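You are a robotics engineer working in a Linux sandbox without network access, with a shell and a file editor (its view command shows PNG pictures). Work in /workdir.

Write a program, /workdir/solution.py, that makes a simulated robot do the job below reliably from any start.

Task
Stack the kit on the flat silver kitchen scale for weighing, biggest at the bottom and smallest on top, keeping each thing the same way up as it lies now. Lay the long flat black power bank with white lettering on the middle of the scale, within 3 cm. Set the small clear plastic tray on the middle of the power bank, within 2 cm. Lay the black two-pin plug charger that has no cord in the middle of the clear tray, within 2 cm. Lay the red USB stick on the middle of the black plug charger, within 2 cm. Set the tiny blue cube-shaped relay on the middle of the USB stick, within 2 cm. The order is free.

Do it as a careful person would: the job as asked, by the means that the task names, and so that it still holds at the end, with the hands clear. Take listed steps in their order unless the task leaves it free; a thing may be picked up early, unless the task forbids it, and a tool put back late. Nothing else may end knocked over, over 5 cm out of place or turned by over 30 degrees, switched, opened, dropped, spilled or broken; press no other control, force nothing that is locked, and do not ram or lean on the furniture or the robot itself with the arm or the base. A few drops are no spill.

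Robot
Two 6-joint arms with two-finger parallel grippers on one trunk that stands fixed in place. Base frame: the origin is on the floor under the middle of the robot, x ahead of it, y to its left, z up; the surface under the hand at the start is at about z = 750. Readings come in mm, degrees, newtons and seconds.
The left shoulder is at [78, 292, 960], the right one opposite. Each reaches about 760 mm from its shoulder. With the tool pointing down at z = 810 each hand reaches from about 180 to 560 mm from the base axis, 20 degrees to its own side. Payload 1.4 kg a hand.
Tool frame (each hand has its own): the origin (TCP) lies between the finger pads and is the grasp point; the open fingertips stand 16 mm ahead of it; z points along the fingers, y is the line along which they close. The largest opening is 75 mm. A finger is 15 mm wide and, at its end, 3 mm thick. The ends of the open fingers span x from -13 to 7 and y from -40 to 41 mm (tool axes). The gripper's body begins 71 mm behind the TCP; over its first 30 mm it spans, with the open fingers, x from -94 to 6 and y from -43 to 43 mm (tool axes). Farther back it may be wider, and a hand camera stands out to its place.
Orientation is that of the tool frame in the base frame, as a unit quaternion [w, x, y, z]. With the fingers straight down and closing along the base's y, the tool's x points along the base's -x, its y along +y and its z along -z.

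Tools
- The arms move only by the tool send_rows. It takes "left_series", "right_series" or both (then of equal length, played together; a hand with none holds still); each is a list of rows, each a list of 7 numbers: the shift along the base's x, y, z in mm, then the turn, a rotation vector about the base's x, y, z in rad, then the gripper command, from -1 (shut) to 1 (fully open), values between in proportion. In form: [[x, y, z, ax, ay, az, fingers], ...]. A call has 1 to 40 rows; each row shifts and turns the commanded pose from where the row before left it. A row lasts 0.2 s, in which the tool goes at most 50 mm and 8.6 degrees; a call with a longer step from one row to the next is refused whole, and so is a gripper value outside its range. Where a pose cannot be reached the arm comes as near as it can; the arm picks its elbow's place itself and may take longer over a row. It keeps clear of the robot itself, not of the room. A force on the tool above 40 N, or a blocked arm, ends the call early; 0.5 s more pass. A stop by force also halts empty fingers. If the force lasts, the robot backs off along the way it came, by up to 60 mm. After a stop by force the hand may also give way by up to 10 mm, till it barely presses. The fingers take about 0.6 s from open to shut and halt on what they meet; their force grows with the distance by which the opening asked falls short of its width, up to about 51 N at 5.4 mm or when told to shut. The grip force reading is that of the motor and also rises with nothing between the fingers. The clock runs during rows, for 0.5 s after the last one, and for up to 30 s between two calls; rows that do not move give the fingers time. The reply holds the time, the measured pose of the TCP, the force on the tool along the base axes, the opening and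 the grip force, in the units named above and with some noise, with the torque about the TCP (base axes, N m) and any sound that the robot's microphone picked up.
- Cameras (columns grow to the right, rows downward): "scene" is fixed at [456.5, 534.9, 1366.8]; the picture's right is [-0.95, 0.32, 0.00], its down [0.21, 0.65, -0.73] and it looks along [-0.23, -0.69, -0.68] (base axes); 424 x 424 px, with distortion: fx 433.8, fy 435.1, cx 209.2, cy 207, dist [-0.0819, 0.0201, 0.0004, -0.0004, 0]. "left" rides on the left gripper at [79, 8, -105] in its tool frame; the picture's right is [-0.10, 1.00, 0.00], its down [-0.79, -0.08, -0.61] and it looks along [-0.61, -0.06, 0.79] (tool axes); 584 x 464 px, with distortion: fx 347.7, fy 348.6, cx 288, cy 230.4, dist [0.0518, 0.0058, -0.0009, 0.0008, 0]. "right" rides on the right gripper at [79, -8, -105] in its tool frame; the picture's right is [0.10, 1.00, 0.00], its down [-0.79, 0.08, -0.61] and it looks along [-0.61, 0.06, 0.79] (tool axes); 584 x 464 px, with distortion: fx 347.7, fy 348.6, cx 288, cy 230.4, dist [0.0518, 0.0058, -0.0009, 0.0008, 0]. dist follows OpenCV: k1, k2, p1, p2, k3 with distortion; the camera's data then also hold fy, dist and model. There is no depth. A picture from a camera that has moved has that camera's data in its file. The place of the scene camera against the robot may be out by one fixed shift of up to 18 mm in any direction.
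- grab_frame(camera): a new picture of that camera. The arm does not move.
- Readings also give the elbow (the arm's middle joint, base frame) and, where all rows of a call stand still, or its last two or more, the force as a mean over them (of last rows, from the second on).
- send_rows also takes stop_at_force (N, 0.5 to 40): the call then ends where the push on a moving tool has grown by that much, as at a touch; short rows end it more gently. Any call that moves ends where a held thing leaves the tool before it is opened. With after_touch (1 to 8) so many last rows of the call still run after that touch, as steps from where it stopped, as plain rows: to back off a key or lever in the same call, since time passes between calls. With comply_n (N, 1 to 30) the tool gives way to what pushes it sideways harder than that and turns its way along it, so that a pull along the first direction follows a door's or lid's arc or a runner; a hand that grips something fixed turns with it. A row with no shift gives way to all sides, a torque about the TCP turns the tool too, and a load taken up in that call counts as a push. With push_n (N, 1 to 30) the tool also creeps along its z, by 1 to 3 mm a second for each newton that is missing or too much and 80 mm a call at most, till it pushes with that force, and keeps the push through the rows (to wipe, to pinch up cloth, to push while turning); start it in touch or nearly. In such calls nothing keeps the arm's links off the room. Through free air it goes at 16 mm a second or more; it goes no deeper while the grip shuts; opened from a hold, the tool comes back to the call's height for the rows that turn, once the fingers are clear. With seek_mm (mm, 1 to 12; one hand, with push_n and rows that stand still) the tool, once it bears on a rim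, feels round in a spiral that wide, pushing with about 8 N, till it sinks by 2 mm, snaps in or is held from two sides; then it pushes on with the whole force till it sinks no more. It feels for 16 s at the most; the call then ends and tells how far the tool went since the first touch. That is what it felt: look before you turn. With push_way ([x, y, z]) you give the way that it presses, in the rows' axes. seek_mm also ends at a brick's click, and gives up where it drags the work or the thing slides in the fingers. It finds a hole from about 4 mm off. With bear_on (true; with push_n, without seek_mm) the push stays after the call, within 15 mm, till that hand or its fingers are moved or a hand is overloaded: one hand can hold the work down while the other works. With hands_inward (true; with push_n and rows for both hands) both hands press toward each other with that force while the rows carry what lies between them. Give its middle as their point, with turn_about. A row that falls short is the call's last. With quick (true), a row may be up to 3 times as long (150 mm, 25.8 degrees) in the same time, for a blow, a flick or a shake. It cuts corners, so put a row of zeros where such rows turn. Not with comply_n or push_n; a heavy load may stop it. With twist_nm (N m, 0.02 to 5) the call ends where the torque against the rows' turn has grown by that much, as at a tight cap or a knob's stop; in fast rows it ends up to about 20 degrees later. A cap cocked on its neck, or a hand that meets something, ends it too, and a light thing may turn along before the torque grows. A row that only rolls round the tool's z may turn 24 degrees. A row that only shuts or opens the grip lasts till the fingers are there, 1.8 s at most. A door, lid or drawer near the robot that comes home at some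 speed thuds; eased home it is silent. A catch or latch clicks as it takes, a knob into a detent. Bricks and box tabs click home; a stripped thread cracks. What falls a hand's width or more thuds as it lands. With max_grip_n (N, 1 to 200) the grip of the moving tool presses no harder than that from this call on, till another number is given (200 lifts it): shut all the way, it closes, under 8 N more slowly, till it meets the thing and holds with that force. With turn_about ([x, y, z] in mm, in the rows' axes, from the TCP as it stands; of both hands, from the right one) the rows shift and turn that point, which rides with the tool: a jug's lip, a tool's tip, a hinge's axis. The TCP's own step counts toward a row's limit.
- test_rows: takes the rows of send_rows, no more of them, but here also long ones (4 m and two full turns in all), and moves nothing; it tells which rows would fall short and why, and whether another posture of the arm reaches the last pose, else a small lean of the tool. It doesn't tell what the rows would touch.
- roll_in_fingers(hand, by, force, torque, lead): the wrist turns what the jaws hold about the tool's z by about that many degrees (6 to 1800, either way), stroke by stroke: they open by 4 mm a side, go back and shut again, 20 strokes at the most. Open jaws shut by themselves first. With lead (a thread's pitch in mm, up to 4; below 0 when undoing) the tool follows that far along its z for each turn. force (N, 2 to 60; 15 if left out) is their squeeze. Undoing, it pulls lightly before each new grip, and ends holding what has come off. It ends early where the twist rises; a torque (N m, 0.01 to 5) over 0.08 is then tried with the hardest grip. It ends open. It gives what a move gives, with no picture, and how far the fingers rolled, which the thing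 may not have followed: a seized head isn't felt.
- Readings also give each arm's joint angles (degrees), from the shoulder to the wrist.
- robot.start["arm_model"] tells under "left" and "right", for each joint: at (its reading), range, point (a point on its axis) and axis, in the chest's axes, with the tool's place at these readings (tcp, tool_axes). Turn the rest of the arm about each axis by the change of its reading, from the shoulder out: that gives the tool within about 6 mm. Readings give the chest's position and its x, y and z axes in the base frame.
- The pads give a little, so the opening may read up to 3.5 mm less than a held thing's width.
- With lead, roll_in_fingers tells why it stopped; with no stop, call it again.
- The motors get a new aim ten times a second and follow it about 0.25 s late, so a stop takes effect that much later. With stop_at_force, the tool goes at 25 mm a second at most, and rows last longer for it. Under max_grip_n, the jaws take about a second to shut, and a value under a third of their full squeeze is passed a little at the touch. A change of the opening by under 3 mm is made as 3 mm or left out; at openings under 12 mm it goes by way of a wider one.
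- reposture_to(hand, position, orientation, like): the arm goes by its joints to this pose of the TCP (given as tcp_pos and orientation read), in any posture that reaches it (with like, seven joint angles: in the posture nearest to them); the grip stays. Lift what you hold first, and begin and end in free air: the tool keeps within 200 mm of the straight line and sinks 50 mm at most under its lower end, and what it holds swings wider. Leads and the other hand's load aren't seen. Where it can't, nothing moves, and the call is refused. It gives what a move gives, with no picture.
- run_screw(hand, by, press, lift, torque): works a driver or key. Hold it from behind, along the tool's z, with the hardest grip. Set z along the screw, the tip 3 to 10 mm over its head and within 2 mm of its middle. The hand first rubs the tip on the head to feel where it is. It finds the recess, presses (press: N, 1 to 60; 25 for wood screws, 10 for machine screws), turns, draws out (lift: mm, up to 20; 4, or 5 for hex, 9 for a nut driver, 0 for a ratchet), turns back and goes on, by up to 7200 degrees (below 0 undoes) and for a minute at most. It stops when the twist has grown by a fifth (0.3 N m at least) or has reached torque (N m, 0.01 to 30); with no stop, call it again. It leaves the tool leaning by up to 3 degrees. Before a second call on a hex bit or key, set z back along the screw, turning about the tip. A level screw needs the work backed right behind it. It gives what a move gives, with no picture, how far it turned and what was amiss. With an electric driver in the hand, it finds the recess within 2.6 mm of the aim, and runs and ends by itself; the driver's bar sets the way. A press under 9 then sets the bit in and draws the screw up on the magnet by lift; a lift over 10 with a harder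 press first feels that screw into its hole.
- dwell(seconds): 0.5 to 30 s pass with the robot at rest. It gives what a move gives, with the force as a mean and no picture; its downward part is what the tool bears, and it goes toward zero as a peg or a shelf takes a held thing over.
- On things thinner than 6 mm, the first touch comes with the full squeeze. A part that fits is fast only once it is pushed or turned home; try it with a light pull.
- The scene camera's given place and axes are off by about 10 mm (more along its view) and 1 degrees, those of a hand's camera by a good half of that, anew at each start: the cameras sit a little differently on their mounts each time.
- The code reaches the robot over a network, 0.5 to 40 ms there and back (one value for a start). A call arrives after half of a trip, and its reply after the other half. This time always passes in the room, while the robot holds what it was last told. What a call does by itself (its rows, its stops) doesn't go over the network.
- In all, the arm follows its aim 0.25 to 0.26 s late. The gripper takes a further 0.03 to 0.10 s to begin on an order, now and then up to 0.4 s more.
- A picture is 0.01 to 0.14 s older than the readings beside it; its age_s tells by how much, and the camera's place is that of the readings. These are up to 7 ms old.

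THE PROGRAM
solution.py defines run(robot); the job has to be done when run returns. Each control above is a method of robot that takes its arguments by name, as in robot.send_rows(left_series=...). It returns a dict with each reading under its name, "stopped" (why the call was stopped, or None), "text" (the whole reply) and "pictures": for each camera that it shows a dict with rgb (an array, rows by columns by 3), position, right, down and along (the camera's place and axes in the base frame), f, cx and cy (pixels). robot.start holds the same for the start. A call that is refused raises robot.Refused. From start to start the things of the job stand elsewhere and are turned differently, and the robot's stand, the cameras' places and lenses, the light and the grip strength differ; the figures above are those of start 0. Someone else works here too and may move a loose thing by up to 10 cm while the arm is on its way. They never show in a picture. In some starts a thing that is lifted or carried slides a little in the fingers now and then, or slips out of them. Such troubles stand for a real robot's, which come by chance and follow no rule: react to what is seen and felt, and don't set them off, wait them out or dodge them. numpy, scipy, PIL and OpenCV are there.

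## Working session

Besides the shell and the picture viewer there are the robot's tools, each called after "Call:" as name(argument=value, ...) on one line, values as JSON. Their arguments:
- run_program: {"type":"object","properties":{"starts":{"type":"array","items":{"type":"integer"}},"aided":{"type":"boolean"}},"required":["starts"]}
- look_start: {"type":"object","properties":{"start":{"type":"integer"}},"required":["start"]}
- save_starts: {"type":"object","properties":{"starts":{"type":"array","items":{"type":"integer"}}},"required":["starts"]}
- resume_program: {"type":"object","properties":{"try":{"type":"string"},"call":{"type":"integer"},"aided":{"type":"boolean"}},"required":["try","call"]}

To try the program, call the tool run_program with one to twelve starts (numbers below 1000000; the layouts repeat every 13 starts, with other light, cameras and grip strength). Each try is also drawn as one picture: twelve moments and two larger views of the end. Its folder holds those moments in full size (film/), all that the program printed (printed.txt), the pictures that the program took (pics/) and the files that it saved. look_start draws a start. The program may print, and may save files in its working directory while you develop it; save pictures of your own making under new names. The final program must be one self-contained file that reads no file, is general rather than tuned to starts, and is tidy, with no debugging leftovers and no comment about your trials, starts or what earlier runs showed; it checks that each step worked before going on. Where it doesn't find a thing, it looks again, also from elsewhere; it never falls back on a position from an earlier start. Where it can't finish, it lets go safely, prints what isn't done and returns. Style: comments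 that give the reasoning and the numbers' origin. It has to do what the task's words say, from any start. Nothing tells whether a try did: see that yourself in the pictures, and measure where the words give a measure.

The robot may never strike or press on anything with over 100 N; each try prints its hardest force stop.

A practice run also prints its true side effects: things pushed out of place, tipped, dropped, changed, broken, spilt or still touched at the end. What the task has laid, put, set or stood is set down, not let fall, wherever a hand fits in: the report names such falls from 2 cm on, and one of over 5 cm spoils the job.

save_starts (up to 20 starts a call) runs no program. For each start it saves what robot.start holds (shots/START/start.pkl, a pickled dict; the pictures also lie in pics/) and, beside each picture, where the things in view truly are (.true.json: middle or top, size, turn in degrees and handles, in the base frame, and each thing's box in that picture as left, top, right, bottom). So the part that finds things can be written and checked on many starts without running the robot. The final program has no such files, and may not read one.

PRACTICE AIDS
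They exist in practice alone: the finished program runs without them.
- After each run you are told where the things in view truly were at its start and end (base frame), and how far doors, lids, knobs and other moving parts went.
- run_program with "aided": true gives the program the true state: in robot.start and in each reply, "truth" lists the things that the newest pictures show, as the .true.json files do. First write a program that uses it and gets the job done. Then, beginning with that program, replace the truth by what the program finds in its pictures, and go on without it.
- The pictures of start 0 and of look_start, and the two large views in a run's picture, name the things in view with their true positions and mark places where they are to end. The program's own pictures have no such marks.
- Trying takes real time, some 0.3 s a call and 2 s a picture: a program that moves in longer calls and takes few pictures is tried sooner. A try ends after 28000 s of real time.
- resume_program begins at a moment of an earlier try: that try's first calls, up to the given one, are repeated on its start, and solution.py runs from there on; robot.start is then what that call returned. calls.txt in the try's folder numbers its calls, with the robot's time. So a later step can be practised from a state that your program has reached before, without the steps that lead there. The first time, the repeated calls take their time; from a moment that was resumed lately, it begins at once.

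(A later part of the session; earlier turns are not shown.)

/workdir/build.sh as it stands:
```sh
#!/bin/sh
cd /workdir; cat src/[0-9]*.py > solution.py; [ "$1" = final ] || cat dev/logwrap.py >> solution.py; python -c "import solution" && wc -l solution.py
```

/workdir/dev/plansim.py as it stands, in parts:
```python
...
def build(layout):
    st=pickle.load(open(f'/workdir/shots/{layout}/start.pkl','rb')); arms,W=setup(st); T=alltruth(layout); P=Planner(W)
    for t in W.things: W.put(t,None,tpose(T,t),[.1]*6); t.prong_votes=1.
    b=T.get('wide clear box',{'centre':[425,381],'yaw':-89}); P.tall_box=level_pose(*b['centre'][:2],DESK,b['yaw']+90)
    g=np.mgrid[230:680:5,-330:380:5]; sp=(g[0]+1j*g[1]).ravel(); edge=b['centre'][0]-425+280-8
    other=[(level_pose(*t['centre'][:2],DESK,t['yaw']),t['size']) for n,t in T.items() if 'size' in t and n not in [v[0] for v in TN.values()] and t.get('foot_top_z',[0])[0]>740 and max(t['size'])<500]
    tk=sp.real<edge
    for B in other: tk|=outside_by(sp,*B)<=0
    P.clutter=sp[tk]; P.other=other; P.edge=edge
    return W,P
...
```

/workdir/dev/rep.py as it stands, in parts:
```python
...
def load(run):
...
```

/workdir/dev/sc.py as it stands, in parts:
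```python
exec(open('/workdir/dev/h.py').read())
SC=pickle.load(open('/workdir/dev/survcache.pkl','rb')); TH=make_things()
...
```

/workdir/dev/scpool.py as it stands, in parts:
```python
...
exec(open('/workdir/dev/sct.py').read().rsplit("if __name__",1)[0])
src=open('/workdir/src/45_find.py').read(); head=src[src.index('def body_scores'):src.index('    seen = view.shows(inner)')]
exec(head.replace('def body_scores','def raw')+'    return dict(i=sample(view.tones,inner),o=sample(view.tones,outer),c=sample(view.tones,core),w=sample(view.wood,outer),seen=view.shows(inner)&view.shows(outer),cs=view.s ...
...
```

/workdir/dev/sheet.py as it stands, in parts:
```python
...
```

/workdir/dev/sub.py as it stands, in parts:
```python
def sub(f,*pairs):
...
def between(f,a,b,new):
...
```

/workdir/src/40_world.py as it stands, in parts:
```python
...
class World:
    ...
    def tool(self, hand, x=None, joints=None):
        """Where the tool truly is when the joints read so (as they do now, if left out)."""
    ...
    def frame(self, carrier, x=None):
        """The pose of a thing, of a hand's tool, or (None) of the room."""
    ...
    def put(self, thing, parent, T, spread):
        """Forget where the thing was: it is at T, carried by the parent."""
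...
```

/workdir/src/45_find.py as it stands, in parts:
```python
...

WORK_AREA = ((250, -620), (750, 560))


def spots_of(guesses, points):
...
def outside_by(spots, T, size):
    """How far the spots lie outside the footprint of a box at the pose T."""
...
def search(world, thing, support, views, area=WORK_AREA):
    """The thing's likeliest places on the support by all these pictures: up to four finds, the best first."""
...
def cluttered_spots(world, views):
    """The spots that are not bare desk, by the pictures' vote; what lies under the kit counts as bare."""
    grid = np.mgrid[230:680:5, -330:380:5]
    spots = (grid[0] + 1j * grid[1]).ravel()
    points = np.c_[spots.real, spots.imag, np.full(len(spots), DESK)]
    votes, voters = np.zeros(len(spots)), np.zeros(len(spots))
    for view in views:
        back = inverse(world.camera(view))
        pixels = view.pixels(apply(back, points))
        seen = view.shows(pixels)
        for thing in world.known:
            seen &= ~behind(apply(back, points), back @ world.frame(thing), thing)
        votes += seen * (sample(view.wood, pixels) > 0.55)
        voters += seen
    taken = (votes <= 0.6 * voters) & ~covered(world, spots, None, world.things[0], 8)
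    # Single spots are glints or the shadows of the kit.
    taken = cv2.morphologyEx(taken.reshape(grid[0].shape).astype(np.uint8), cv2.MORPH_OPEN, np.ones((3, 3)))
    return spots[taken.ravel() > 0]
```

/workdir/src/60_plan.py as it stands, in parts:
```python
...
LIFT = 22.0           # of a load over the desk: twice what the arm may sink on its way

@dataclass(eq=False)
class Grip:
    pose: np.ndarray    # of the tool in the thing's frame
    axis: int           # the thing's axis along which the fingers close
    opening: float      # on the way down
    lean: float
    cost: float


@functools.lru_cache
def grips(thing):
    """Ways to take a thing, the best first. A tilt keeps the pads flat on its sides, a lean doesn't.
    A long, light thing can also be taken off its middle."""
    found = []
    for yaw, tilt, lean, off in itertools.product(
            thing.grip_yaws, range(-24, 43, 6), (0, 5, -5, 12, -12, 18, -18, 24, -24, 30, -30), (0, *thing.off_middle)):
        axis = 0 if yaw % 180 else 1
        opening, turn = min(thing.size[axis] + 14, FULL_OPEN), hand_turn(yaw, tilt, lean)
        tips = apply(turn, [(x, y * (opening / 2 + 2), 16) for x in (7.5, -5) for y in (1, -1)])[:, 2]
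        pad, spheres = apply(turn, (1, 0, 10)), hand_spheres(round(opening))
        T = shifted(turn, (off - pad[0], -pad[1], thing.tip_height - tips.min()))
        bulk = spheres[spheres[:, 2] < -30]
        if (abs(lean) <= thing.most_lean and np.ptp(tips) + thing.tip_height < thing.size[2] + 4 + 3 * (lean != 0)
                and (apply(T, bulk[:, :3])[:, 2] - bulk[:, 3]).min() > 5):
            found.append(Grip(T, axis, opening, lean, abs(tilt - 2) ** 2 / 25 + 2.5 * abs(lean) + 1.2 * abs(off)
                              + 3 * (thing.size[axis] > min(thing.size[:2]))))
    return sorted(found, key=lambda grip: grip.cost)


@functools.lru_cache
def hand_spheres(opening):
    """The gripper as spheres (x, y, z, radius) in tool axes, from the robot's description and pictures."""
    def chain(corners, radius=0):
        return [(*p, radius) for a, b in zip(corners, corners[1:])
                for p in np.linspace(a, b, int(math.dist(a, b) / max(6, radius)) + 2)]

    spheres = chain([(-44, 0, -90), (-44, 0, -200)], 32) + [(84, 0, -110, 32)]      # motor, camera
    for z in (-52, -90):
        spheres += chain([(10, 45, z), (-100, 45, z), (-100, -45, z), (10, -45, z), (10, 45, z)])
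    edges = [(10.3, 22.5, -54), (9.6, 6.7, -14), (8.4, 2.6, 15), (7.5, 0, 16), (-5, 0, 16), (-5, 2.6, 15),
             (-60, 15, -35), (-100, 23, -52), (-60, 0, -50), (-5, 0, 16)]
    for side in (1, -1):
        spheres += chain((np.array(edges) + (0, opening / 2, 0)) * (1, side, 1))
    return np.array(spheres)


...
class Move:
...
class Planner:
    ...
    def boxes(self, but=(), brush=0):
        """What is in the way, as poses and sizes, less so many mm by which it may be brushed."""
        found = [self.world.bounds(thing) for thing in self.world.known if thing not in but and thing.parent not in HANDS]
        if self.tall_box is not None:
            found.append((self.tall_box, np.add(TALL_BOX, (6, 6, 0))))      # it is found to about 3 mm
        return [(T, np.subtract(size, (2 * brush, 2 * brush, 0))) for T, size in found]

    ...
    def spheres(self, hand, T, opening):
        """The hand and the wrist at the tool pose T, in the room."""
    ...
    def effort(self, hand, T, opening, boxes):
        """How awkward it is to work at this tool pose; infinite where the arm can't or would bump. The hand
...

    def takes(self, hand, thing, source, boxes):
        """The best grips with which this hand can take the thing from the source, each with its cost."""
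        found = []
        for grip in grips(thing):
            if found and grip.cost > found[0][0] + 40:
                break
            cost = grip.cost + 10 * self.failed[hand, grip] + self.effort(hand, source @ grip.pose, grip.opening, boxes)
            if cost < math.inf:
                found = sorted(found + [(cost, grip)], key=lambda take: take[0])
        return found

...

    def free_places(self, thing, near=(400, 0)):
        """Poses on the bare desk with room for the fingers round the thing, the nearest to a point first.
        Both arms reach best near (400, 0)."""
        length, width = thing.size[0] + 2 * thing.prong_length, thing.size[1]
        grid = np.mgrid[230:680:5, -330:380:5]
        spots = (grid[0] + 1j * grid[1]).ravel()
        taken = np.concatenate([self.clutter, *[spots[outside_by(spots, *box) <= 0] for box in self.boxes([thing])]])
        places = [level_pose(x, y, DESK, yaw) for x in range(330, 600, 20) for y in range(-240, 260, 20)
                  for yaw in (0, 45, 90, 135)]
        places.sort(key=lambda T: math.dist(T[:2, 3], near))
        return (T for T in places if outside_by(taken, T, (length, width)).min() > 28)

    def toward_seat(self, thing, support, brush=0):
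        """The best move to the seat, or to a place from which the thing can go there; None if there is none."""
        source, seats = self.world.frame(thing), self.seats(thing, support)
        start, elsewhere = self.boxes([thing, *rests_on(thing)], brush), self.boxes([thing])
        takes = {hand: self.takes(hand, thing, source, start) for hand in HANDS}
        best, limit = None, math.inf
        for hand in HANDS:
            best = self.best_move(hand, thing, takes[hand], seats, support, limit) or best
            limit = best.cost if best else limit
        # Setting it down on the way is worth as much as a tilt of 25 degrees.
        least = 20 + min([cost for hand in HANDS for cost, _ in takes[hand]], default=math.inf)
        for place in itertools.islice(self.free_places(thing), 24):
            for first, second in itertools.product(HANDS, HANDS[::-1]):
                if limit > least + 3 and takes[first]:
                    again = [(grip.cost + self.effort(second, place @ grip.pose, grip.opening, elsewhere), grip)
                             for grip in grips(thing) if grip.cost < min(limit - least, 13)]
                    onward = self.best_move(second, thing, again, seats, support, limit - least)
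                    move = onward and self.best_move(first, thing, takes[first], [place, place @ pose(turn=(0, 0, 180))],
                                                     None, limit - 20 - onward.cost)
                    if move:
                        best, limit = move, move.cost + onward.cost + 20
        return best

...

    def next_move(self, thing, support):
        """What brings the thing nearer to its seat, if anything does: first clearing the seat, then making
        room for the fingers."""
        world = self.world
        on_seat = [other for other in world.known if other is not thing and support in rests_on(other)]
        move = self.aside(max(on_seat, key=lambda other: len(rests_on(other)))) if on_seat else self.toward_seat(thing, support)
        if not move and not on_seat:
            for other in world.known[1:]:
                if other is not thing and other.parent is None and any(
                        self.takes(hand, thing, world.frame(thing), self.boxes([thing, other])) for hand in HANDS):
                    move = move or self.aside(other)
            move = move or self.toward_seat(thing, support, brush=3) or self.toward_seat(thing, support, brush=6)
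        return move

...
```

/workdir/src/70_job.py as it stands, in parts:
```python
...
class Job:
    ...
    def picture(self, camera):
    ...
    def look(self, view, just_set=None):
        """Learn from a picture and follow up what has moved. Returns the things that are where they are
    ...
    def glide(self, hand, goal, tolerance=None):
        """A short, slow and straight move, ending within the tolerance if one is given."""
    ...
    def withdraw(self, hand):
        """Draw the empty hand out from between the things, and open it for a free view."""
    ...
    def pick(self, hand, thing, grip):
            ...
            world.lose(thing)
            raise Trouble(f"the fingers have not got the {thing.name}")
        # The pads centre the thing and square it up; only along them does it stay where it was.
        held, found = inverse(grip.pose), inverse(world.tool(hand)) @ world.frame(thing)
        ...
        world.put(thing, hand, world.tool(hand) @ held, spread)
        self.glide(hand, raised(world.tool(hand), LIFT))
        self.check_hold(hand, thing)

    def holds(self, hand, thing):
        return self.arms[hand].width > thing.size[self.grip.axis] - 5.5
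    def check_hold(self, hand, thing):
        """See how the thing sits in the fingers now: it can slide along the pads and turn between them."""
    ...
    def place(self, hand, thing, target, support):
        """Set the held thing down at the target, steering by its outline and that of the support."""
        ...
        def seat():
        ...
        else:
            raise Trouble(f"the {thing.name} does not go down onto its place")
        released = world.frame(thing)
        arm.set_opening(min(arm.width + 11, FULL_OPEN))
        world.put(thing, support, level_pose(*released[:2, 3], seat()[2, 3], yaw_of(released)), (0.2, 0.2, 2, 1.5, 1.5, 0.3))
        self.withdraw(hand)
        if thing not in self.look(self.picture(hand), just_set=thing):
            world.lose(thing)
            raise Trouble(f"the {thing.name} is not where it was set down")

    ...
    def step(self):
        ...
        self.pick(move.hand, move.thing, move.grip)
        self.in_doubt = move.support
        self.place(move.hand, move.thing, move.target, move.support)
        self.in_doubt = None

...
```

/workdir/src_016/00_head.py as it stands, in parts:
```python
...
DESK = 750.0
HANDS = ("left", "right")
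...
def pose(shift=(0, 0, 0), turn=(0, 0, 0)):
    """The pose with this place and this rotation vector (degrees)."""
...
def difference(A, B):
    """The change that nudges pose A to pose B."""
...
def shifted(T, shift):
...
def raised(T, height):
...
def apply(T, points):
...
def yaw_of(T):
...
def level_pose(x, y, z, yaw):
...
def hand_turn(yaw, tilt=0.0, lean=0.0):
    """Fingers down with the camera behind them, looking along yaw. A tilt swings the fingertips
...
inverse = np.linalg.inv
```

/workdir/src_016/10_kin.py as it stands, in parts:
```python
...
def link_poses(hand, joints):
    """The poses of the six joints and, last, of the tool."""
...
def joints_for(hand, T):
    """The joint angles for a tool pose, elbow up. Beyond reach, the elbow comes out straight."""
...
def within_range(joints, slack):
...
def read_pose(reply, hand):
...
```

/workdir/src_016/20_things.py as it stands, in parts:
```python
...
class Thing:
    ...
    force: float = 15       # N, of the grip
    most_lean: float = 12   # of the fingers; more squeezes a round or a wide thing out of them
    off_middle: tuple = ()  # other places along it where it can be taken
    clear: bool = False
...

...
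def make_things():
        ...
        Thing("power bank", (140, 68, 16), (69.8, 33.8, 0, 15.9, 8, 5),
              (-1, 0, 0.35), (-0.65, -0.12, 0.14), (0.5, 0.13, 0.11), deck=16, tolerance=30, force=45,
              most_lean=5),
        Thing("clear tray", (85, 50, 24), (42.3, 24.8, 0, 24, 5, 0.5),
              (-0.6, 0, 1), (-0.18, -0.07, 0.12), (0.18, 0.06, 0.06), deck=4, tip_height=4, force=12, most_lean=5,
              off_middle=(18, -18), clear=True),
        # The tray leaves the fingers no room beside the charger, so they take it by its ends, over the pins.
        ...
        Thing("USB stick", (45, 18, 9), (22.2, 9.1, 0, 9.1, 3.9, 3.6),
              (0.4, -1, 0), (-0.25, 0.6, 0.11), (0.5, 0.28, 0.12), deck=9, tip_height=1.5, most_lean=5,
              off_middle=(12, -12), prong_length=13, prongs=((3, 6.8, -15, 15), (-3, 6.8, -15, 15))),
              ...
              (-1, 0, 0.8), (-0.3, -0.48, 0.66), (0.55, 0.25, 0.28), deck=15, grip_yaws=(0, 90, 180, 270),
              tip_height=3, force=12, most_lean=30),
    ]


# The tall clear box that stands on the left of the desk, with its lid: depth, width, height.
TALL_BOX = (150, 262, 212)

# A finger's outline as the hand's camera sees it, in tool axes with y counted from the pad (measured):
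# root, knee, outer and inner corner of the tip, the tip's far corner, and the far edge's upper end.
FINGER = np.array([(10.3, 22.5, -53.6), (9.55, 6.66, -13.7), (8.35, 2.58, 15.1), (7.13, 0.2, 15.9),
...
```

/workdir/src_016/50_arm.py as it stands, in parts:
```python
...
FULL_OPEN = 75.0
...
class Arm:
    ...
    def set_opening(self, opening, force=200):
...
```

View /workdir/view/s.png

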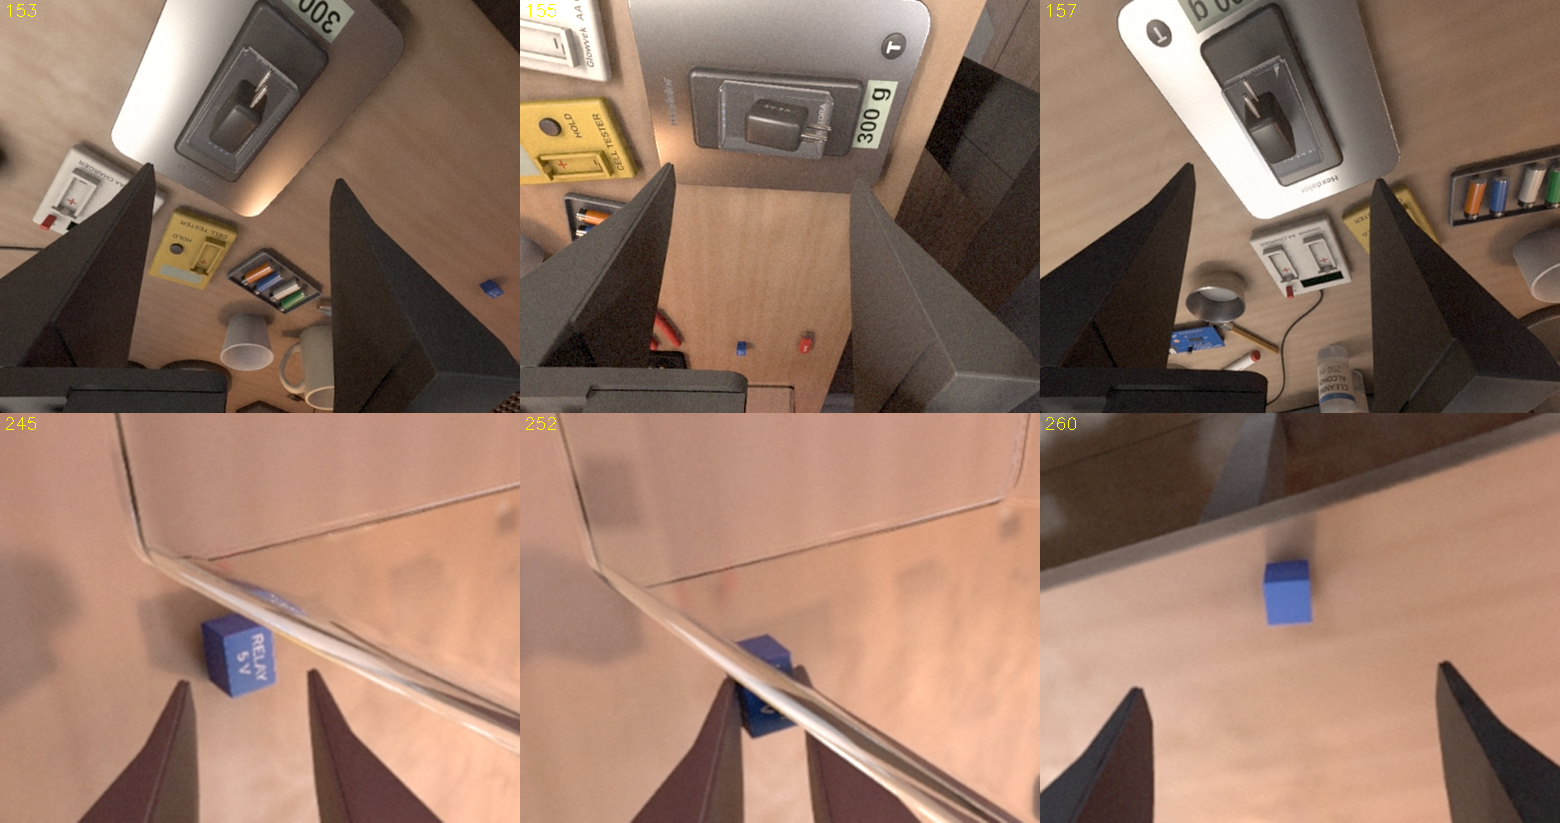

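```bash
cd /workdir; cat src/00_head.py src/10_kin.py > solution.py; cat >> solution.py <<'E'
import pickle
def run(robot):
    rng=np.random.default_rng(int(abs(robot.start['left_tcp_pos'][0])*100)); out=[]
    while len(out)<450:
        hand=HANDS[rng.integers(2)]; side=1 if hand=='left' else -1; S=read_pose(robot.start,hand)
        T=shifted(hand_turn(rng.uniform(-150,150),rng.uniform(-24,42),rng.choice([0,0,rng.uniform(-30,30)])),(rng.uniform(190,370),side*rng.uniform(-200,500),rng.uniform(760,960)))
        q=joints_for(hand,T)
        if not within_range(q,0): continue
        P=[S]+[link_poses(hand,j)[-1] for j in np.linspace(joints_for(hand,S),q,6)[1:]]
        rows=[[*d[3:],*np.radians(d[:3]),1] for d in (difference(a,b) for a,b in zip(P,P[1:]))]
        try: t=robot.test_rows(**{hand+'_series':np.array(rows,float).tolist()})['text']
        except robot.Refused as e: t='REFUSED '+str(e)
        out.append((hand,T,t))
    pickle.dump(out,open('probe.pkl','wb'))
E
```

```text
(no output)
```

Call:
run_program(starts=[3], aided=true)

```text
start 3: the program ran to its end; ended at 17 s after 450 calls; force stops 0; side effects: none; picture: runs/018_start3/film.png
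truly, at the start (base frame, mm): power bank middle [480.0, 10.0, 758.0], turned -90.0 degrees; kitchen scale middle [480.0, -170.0, 759.0], turned -90.0 degrees; small clear tray middle [540.0, 150.0, 762.0], turned -90.0 degrees; plug charger middle [420.0, 130.0, 762.0], turned -90.0 degrees; usb stick middle [400.0, 240.0, 754.0], turned -90.0 degrees; relay middle [510.0, 260.0, 758.0], turned -90.0 degrees; kitchen scale tare button middle [394.0, -225.0, 769.0], slid to -0.0 (shut 0.0, open 2.0); wide clear box lid middle [475.0, 531.0, 928.0], turned -89.0 degrees; pliers middle [650.0, 175.0, 758.0], turned -76.0 degrees; keypad double zero key middle [644.0, 302.0, 770.0], slid to -0.0 (shut 0.0, open 3.0); wide clear box middle [475.0, 531.0, 850.0], turned -89.0 degrees; keypad dot key middle [644.0, 321.0, 770.0], slid to -0.0 (shut 0.0, open 3.0); keypad ok key middle [663.0, 303.0, 770.0], slid to -0.0 (shut 0.0, open 3.0); keypad three key middle [663.0, 322.0, 770.0], slid to -0.0 (shut 0.0, open 3.0); forward arrow key middle [643.0, 383.0, 770.0], slid to -0.0 (shut 0.0, open 3.0); keypad equals key middle [682.0, 303.0, 770.0], slid to -0.0 (shut 0.0, open 3.0)
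truly, at the end (base frame, mm): power bank middle [480.0, 10.0, 758.0], turned -90.0 degrees; kitchen scale middle [480.0, -170.0, 759.0], turned -90.0 degrees; small clear tray middle [540.0, 150.0, 762.0], turned -90.0 degrees; plug charger middle [420.0, 130.0, 762.0], turned -90.0 degrees; usb stick middle [400.0, 240.0, 754.0], turned -90.0 degrees; relay middle [510.0, 260.0, 758.0], turned -90.0 degrees; kitchen scale tare button middle [394.0, -225.0, 769.0], slid to -0.0 (shut 0.0, open 2.0); wide clear box lid middle [475.0, 531.0, 928.0], turned -89.0 degrees; pliers middle [650.0, 175.0, 758.0], turned -76.0 degrees; keypad double zero key middle [644.0, 302.0, 770.0], slid to -0.0 (shut 0.0, open 3.0); wide clear box middle [475.0, 531.0, 850.0], turned -89.0 degrees; keypad dot key middle [644.0, 321.0, 770.0], slid to -0.0 (shut 0.0, open 3.0); keypad ok key middle [663.0, 303.0, 770.0], slid to -0.0 (shut 0.0, open 3.0); keypad three key middle [663.0, 322.0, 770.0], slid to -0.0 (shut 0.0, open 3.0); forward arrow key middle [643.0, 383.0, 770.0], slid to -0.0 (shut 0.0, open 3.0); keypad equals key middle [682.0, 303.0, 770.0], slid to -0.0 (shut 0.0, open 3.0)
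truly, parts that move: kitchen scale tare button slides from 0 (shut) to 2 (open) mm: -0 at the start, -0 to -0 on the way, -0 at the end; keypad double zero key slides from 0 (shut) to 3 (open) mm: -0 at the start, -0 to -0 on the way, -0 at the end; keypad dot key slides from 0 (shut) to 3 (open) mm: -0 at the start, -0 to -0 on the way, -0 at the end; keypad ok key slides from 0 (shut) to 3 (open) mm: -0 at the start, -0 to -0 on the way, -0 at the end; keypad three key slides from 0 (shut) to 3 (open) mm: -0 at the start, -0 to -0 on the way, -0 at the end; forward arrow key slides from 0 (shut) to 3 (open) mm: -0 at the start, -0 to -0 on the way, -0 at the end; keypad equals key slides from 0 (shut) to 3 (open) mm: -0 at the start, -0 to -0 on the way, -0 at the end
```

```bash
cd /workdir; export OMP_NUM_THREADS=1; ./build.sh >/dev/null; python - <<'E'
exec(open('/workdir/dev/h.py').read())
import re
D=pickle.load(open('/workdir/runs/018_start3/probe.pkl','rb'))
C=collections.Counter(re.sub(r'[-\d.]+','#',t)[:170] for _,_,t in D)
for k,v in C.most_common(7): print(v,k)
P=Planner(None); rows=[]
for h,T,t in D:
    if 'REFUSED' in t: continue
    bad=bool(re.search(r'row 5: [^;]*(body|itself|own)',t)); anybad='short by' in t
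    rows.append((bad,anybad,P.spheres(h,T,75),joints_for(h,T),T,t,h))
print(sum(r[0] for r in rows),sum(r[1] for r in rows))
pickle.dump(rows,open('/tmp/rows.pkl','wb'))
for top in (860,880,900,920,940):
    m=np.array([(S[:,0]-S[:,3])[S[:,2]-S[:,3]<top].min(initial=400) for _,_,S,*_ in rows]); b=np.array([r[0] for r in rows]); ok=~np.array([r[1] for r in rows])
    print(top,'bad',np.sort(m[b])[-8:].round(),'ok',np.percentile(m[ok],[0,1,3,10]).round())
E
```

```text
343 every row is in reach
18 left hand would fall short: row #, #, # (row #: the arm would meet the other arm; short by # mm and # degrees; no clear posture reaches the last pose from here)
17 left hand would fall short: row #, # (row #: the arm would meet the other arm; short by # mm and # degrees; no clear posture reaches the last pose from here; it does with
12 left hand would fall short: row #, #, # (row #: the arm would meet the other arm; short by # mm and # degrees; no clear posture reaches the last pose from here; it does w
12 left hand would fall short: row # (row #: the arm would meet the other arm; short by # mm and # degrees; no clear posture reaches the last pose from here; it does with th
9 left hand would fall short: row # (row #: the arm would meet the robot's body; short by # mm and # degrees; no clear posture reaches the last pose from here; it does with
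7 right hand would fall short: row # (row #: the arm would meet the robot's body; short by # mm and # degrees; no clear posture reaches the last pose from here)
26 107
860 bad [151. 151. 155. 158. 160. 162. 164. 400.] ok [ 48. 110. 155. 181.]
880 bad [145. 151. 151. 154. 155. 162. 163. 400.] ok [ 48.  77. 118. 158.]
900 bad [141. 145. 149. 151. 155. 160. 161. 400.] ok [ 48.  73. 104. 147.]
920 bad [140. 143. 145. 151. 155. 157. 158. 248.] ok [ 48.  68.  91. 134.]
940 bad [134. 140. 145. 151. 155. 155. 158. 228.] ok [ 48.  64.  89. 124.]
```

```bash
cd /workdir; export OMP_NUM_THREADS=1; python - <<'E'
exec(open('/workdir/dev/h.py').read())
rows=pickle.load(open('/tmp/rows.pkl','rb'))
def dist(S,x,y,lo,hi): return (np.linalg.norm(np.maximum(np.c_[S[:,0]-x,np.abs(S[:,1])-y,np.maximum(S[:,2]-hi,lo-S[:,2])],0),axis=1)-S[:,3]).min()
B=[r for r in rows if r[0]]; O=[r for r in rows if not r[1]]; res=[]
for x,y,lo,hi in itertools.product((140,150,160,170),(350,390,430),(600,780),(820,840,860,880)):
    b=np.array([dist(r[2],x,y,lo,hi) for r in B]); o=np.array([dist(r[2],x,y,lo,hi) for r in O]); res.append((3*(b>0).sum()+(o<=0).sum(),(b>0).sum(),(o<=0).sum(),x,y,lo,hi))
print(sorted(res)[:6])
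for r in B:
    if dist(r[2],165,400,0,860)>0: print(r[6],r[4][:3,3].round(),r[3].round(),dist(r[2],165,400,0,860).round(),r[5][:150])
for r in rows:
    if r[1] and not r[0] and 'other arm' not in r[5]: print(r[6],r[4][:3,3].round(),r[3].round(),r[5][20:130])
E
```

```text
[(np.int64(21), np.int64(1), np.int64(18), 170, 430, 780, 860), (np.int64(21), np.int64(4), np.int64(9), 160, 430, 600, 860), (np.int64(21), np.int64(4), np.int64(9), 160, 430, 780, 860), (np.int64(22), np.int64(1), np.int64(19), 170, 430, 600, 860), (np.int64(22), np.int64(7), np.int64(1), 160, 430, 600, 840), (np.int64(22), np.int64(7), np.int64(1), 160, 430, 780, 840)]
left [191. 452. 792.] [ 68.  19. 136.  36.  11. -46.] 24.0 left hand would fall short: row 5 (row 5: the arm would meet the robot's body; short by 33.0 mm and 15.0 degrees; no clear posture reaches the last po
right [ 202. -413.  859.] [-44.  16. 122.  61.  -4.   7.] 26.0 right hand would fall short: row 5 (row 5: the arm would meet the robot's body; short by 3.0 mm and 0.0 degrees; no clear posture reaches the last pos
left [211. 424. 824.] [ 62.  13. 136.  43.  15. -50.] 3.0 left hand would fall short: row 5 (row 5: the arm would meet the robot's body; short by 16.0 mm and 9.0 degrees; no clear posture reaches the last pos
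left [250. 271. 944.] [-24. -44. 145.  44. -19.  -6.] 88.0 left hand would fall short: row 5 (row 5: the arm would meet the robot's body; short by 12.0 mm and 5.0 degrees; no clear posture reaches the last pos
right [ 211. -185.  783.] [ 56.   3. 156.  21.   6. -91.] l short: row 4, 5 (row 4: the arm would meet the robot's body; short by 19.0 mm and 12.0 degrees; no clear pos
right [212. -85. 810.] [ 73.   8. 145.   9.  31.   5.] l short: row 4, 5 (row 4: the arm would meet the robot's body; short by 9.0 mm and 3.0 degrees; no clear postu
left [259. 214. 760.] [-36.   9. 157.   2. -30. -68.]  short: row 4, 5 (row 4: the arm would meet the robot's body; short by 12.0 mm and 3.0 degrees; no clear postu
left [202. 206. 832.] [-32. -34. 165.  22.   2.   4.]  short: row 4, 5 (row 4: the arm would meet the robot's body; short by 22.0 mm and 6.0 degrees; no clear postu
```

```bash
cd /workdir; export OMP_NUM_THREADS=1; python - <<'E'
exec(open('/workdir/dev/sub.py').read())
sub('20_things.py','''TALL_BOX = (150, 262, 212)
''','''TALL_BOX = (150, 262, 212)
# The robot's platform and the feet of its arms, as boxes round the origin (from test_rows' refusals).
TRUNK = ((336, 900, 112), (260, 740, 270))
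''')
sub('45_find.py','''WORK_AREA = ((250, -620), (750, 560))
''','''WORK_AREA = ((250, -620), (750, 560))
DESK_SPOTS = np.arange(230, 750, 5)[:, None] + 1j * np.arange(-620, 560, 5)
''','''    grid = np.mgrid[230:680:5, -330:380:5]
    spots = (grid[0] + 1j * grid[1]).ravel()
''','''    spots = DESK_SPOTS.ravel()
''','taken.reshape(grid[0].shape)','taken.reshape(DESK_SPOTS.shape)')
sub('60_plan.py','''        if self.tall_box is not None:
''','''        found += [(pose((0, 0, DESK)), size) for size in TRUNK]
        if self.tall_box is not None:
''','''        grid = np.mgrid[230:680:5, -330:380:5]
        spots = (grid[0] + 1j * grid[1]).ravel()
        taken = np.concatenate([self.clutter, *[spots[outside_by(spots, *box) <= 0] for box in self.boxes([thing])]])
''','''        taken = self.taken_spots(thing)
''','''    def free_places(self''','''    def taken_spots(self, thing):
        return np.concatenate([self.clutter, *[DESK_SPOTS[outside_by(DESK_SPOTS, *box) <= 0] for box in self.boxes([thing])]])

    def free_places(self''',
'''        opening, turn = min(thing.size[axis] + 14, FULL_OPEN), hand_turn(yaw, tilt, lean)
''','''        opening, turn = min(thing.size[axis] + 14, FULL_OPEN), hand_turn(yaw, tilt, lean)
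        # The tips of leaning fingers stand at different heights; the lower one has to come close to the desk.
        tip_height = thing.tip_height if abs(lean) <= SAFE_LEAN else 0
''',"-pad[1], thing.tip_height - tips.min()))","-pad[1], tip_height - tips.min()))","np.ptp(tips) + thing.tip_height <","np.ptp(tips) + tip_height <",
'''

@dataclass(eq=False)
class Grip:''','''SAFE_LEAN = 12        # of the fingers; with more they hold a thing by its edges and only slide it over the desk


@dataclass(eq=False)
class Grip:''',
'''        takes = {hand: self.takes(hand, thing, source, start) for hand in HANDS}
        best, limit = None, math.inf
''','''        takes = {hand: self.takes(hand, thing, source, start) for hand in HANDS}
        best, limit = None, math.inf
''','''    def takes(self, hand, thing, source, boxes):
        """The best grips with which this hand can take the thing from the source, each with its cost."""
        found = []
        for grip in grips(thing):
''','''    def takes(self, hand, thing, source, boxes, most_lean=SAFE_LEAN):
        """The best grips with which this hand can take the thing from the source, each with its cost."""
        found = []
        for grip in (grip for grip in grips(thing) if abs(grip.lean) <= most_lean):
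''','''    def next_move(self''','''    def drag(self, thing, brush=0):
        """A move that slides the thing out of a tight place to where upright fingers can take it, or None."""
        source, boxes, taken = self.world.frame(thing), self.boxes([thing], brush), self.taken_spots(thing)
        takes = {hand: self.takes(hand, thing, source, boxes, thing.most_lean) for hand in HANDS}
        moves = []
        for way in 70 * np.exp(1j * np.radians(range(0, 360, 30))) if thing.parent is None else ():
            path = [shifted(source, (part * way.real, part * way.imag, 0)) for part in (0.3, 0.65, 1)]
            if min(outside_by(taken, T, thing.size).min() for T in path) > 12:
                onward = [cost for hand in HANDS if takes[hand] for cost, _ in self.takes(hand, thing, path[-1], boxes)]
                for hand in HANDS if onward else ():
                    for cost, grip in takes[hand][:4]:
                        cost += min(onward) + np.mean([self.effort(hand, T @ grip.pose, grip.opening, boxes) for T in path])
                        moves.append(Move(thing, hand, grip, path[-1], None, cost))
        return min((move for move in moves if move.cost < math.inf), key=lambda move: move.cost, default=None)

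    def next_move(self''',
'''            move = move or self.toward_seat(thing, support, brush=3) or self.toward_seat(thing, support, brush=6)
''','''            for brush in (0, 3, 6):
                move = move or (brush and self.toward_seat(thing, support, brush)) or self.drag(thing, brush)
''')
sub('70_job.py','''        self.glide(hand, raised(world.tool(hand), LIFT))
        self.check_hold(hand, thing)

''','''
''','''        released = world.frame(thing)
        arm.set_opening(min(arm.width + 11, FULL_OPEN))
        world.put(thing, support, level_pose(*released[:2, 3], seat()[2, 3], yaw_of(released)), (0.2, 0.2, 2, 1.5, 1.5, 0.3))
        self.withdraw(hand)
        if thing not in self.look(self.picture(hand), just_set=thing):
''','''        self.release(hand, thing, support, seat()[2, 3])

    def drag(self, hand, thing, target):
        self.glide(hand, raised(target, 1) @ inverse(self.world.frame(thing)) @ self.world.tool(hand))
        self.release(hand, thing, None, DESK)

    def release(self, hand, thing, support, height):
        world, arm, T = self.world, self.arms[hand], self.world.frame(thing)
        arm.set_opening(min(arm.width + 11, FULL_OPEN))
        world.put(thing, support, level_pose(*T[:2, 3], height, yaw_of(T)), (0.2, 0.2, 2, 1.5, 1.5, 0.3))
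        self.withdraw(hand)
        if thing not in self.look(self.picture(hand), just_set=thing):
''','''        self.in_doubt = move.support
        self.place(''','''        if abs(move.grip.lean) > SAFE_LEAN:
            self.drag(move.hand, move.thing, move.target)
            return
        self.glide(move.hand, raised(self.world.tool(move.hand), LIFT))
        self.check_hold(move.hand, move.thing)
        self.in_doubt = move.support
        self.place(''')
s=open('/workdir/dev/plansim.py').read().replace("g=np.mgrid[230:680:5,-330:380:5]; sp=(g[0]+1j*g[1]).ravel();","sp=DESK_SPOTS.ravel();"); open('/workdir/dev/plansim.py','w').write(s)
E
sed -n '/def next_move/,/return move/p' src/60_plan.py; time (timeout 560 python dev/plansim.py "[0,1,2,3,4,5]" "[2,4]" > /tmp/a.txt 2>&1 & timeout 560 python dev/plansim.py "[0]" > /tmp/b.txt 2>&1; wait); sed 's/^\(.\{14\}\).*| US[^|]*| re/\1 re/' /tmp/a.txt | cut -c1-200; cut -c1-14 /tmp/b.txt | tr '\n' ' '
```

```text
    def next_move(self, thing, support):
        """What brings the thing nearer to its seat, if anything does: first clearing the seat, then making
        room for the fingers."""
        world = self.world
        on_seat = [other for other in world.known if other is not thing and support in rests_on(other)]
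        move = self.aside(max(on_seat, key=lambda other: len(rests_on(other)))) if on_seat else self.toward_seat(thing, support)
        if not move and not on_seat:
            for other in world.known[1:]:
                if other is not thing and other.parent is None and any(
                        self.takes(hand, thing, world.frame(thing), self.boxes([thing, other])) for hand in HANDS):
                    move = move or self.aside(other)
            for brush in (0, 3, 6):
                move = move or (brush and self.toward_seat(thing, support, brush)) or self.drag(thing, brush)
        return move
0 2 ok 22s po: re:l t-18 l30 o0 y-78 e139 | re:l t0 l0 o0 y2 e103 | re:r t0 l0 o0 y0 e66
0 4 ok 16s po: re:l t30 l24 o0 y7 e120 | re:l t0 l0 o0 y20 e93 | re:r t0 l0 o0 y0 e66
0 0 ok 10s po: 0 1 ok 15s po: 0 2 ok 18s po: 0 3 ok 13s po: 0 4 ok 17s po: 0 5 ok 11s po: 0 6 ok 12s po: 0 7 ok 10s po: 0 8 ok 8s po:r 0 9 ok 7s po:r 0 10 ok 8s po: 0 11 ok 8s po: 0 12 ok 8s po: 
real	2m30.018s
user	4m39.211s
sys	0m0.251s
```

```bash
cd /workdir; export OMP_NUM_THREADS=1; python - <<'E'
exec(open('/workdir/dev/sub.py').read())
sub('20_things.py','most_lean=30','most_lean=24')
sub('60_plan.py',', 24, -24, 30, -30)',', 24, -24)','''        opening, turn = min(thing.size[axis] + 14, FULL_OPEN), hand_turn(yaw, tilt, lean)
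        # The tips of leaning fingers stand at different heights; the lower one has to come close to the desk.
        tip_height = thing.tip_height if abs(lean) <= SAFE_LEAN else 0
''','''        # The tips of leaning fingers stand at different heights; the lower one has to come close to the desk.
        tip_height, spare = (thing.tip_height, 14) if abs(lean) <= SAFE_LEAN else (0, 12)
        opening, turn = min(thing.size[axis] + spare, FULL_OPEN), hand_turn(yaw, tilt, lean)
''','for brush in (0, 3, 6):','for brush in (0, 3, 6, 9):')
E
(timeout 560 python dev/plansim.py "[0,1,2]" "[2,4]" > /tmp/a.txt 2>&1 & timeout 560 python dev/plansim.py "[3,4,5]" "[2,4,6]" > /tmp/b.txt 2>&1; wait); sed 's/^\(.\{14\}\).*| US[^|]*| re/\1 re/' /tmp/a.txt /tmp/b.txt | cut -c1-200; ./build.sh
```

```text
0 2 ok 14s po: re:l t0 l24 o0 y2 e93 | re:l t0 l0 o0 y2 e103 | re:r t0 l0 o0 y0 e66
0 4 ok 10s po: re:l t30 l24 o0 y7 e120 | re:l t0 l0 o0 y20 e93 | re:r t0 l0 o0 y0 e66
4 6 no move brings the clear tray nearer to its place at [625. 175.] y-97 4s po:r t12 l0 o0 y0 e61
1739 solution.py
```

```bash
cd /workdir; export OMP_NUM_THREADS=1; python - <<'E'
exec(open('/workdir/dev/sub.py').read())
sub('20_things.py','most_lean=24','most_lean=12','''    most_lean: float = 12   # of the fingers; more squeezes a round or a wide thing out of them
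''','''    most_lean: float = 5    # of fingers that lift it; with more they hold it too loosely for that
''',''', force=45,
              most_lean=5),''',''', force=45),''',''', force=12, most_lean=5,
              off_middle=(18, -18), clear=True),''',''', force=12,
              off_middle=(18, -18), clear=True),''',''' tip_height=1.5, most_lean=5,''',''' tip_height=1.5,''')
between('60_plan.py','SAFE_LEAN = 12','def hand_spheres','''

@dataclass(eq=False)
class Grip:
    pose: np.ndarray    # of the tool in the thing's frame
    axis: int           # the thing's axis along which the fingers close
    opening: float      # on the way down
    lean: float
    lifts: bool         # else it is only good for dragging the thing over the desk
    cost: float


@functools.lru_cache
def grips(thing):
    """Ways to take a thing, the best first. A tilt keeps the pads flat on its sides, a lean doesn't.
    A long, light thing can also be taken off its middle."""
    found = []
    for yaw, tilt, lean, off in itertools.product(
            thing.grip_yaws, range(-24, 43, 6), (0, 5, -5, 12, -12, 18, -18, 24, -24), (0, *thing.off_middle)):
        axis, lifts = 0 if yaw % 180 else 1, abs(lean) <= thing.most_lean
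        # The tips of leaning fingers stand at different heights, and the upper one must still get a hold.
        low_tip, spare = (thing.tip_height, 14) if lifts else (max(thing.tip_height - 3, 0), 12)
        high_tip = low_tip + (thing.size[axis] + spare / 2 + 3.5) * abs(math.sin(math.radians(lean)))
        opening, turn = min(thing.size[axis] + spare, FULL_OPEN), hand_turn(yaw, tilt, lean)
        tips = apply(turn, [(x, y * (opening / 2 + 2), 16) for x in (7.5, -5) for y in (1, -1)])[:, 2]
        pad, spheres = apply(turn, (1, 0, 10)), hand_spheres(round(opening))
        T = shifted(turn, (off - pad[0], -pad[1], low_tip - tips.min()))
        bulk = spheres[spheres[:, 2] < -30]
        if high_tip < thing.size[2] - 2.5 and (apply(T, bulk[:, :3])[:, 2] - bulk[:, 3]).min() > 5:
            cost = (tilt - 2) ** 2 / 25 + 2.5 * abs(lean) + 1.2 * abs(off) + 3 * (thing.size[axis] > min(thing.size[:2]))
            found.append(Grip(T, axis, opening, lean, lifts, cost))
    return sorted(found, key=lambda grip: grip.cost)


@functools.lru_cache
''')
sub('60_plan.py','boxes, most_lean=SAFE_LEAN):','boxes, to_lift=True):','if abs(grip.lean) <= most_lean):','if grip.lifts or not to_lift):','boxes, thing.most_lean) for','boxes, to_lift=False) for',
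'"""A move that slides the thing out of a tight place to where upright fingers can take it, or None."""','"""A move that slides the thing out of a tight or far place to where it can be lifted, or None."""',
'''path[-1], None, cost))
''','''path[-1], None, cost, drags=True))
''','''    cost: float


class Planner''','''    cost: float
    drags: bool = False


class Planner''')
sub('70_job.py','if abs(move.grip.lean) > SAFE_LEAN:','if move.drags:')
E
(timeout 570 python dev/plansim.py "[0,1,2,6]" > /tmp/a.txt 2>&1 & timeout 570 python dev/plansim.py "[3,4,5,7]" > /tmp/b.txt 2>&1; wait); grep -hv ' ok ' /tmp/a.txt /tmp/b.txt | cut -c1-250; grep -h 'l[-]*\(12\|18\|24\)' /tmp/a.txt | cut -c1-250; ./build.sh
```

```text
0 2 ok 13s po:l t30 l0 o0 y0 e79 | cl:l t0 l0 o0 y-90 e80 | cl:r t6 l0 o0 y45 e59 | pl:r t18 l0 o0 y0 e55 | US:l t0 l0 o0 y-90 e113 | US:r t0 l0 o0 y0 e66 | re:l t0 l24 o0 y2 e93 | re:l t0 l0 o0 y2 e103 | re:r t0 l0 o0 y0 e66
0 4 ok 14s po:r t0 l0 o0 y0 e85 | cl:l t0 l0 o0 y-90 e87 | cl:r t0 l0 o0 y0 e66 | pl:r t-6 l0 o0 y180 e77 | US:l t18 l0 o12 y90 e109 | US:r t0 l0 o0 y0 e66 | re:l t30 l24 o0 y7 e120 | re:l t0 l0 o0 y20 e93 | re:r t0 l0 o0 y0 e66
1739 solution.py
```

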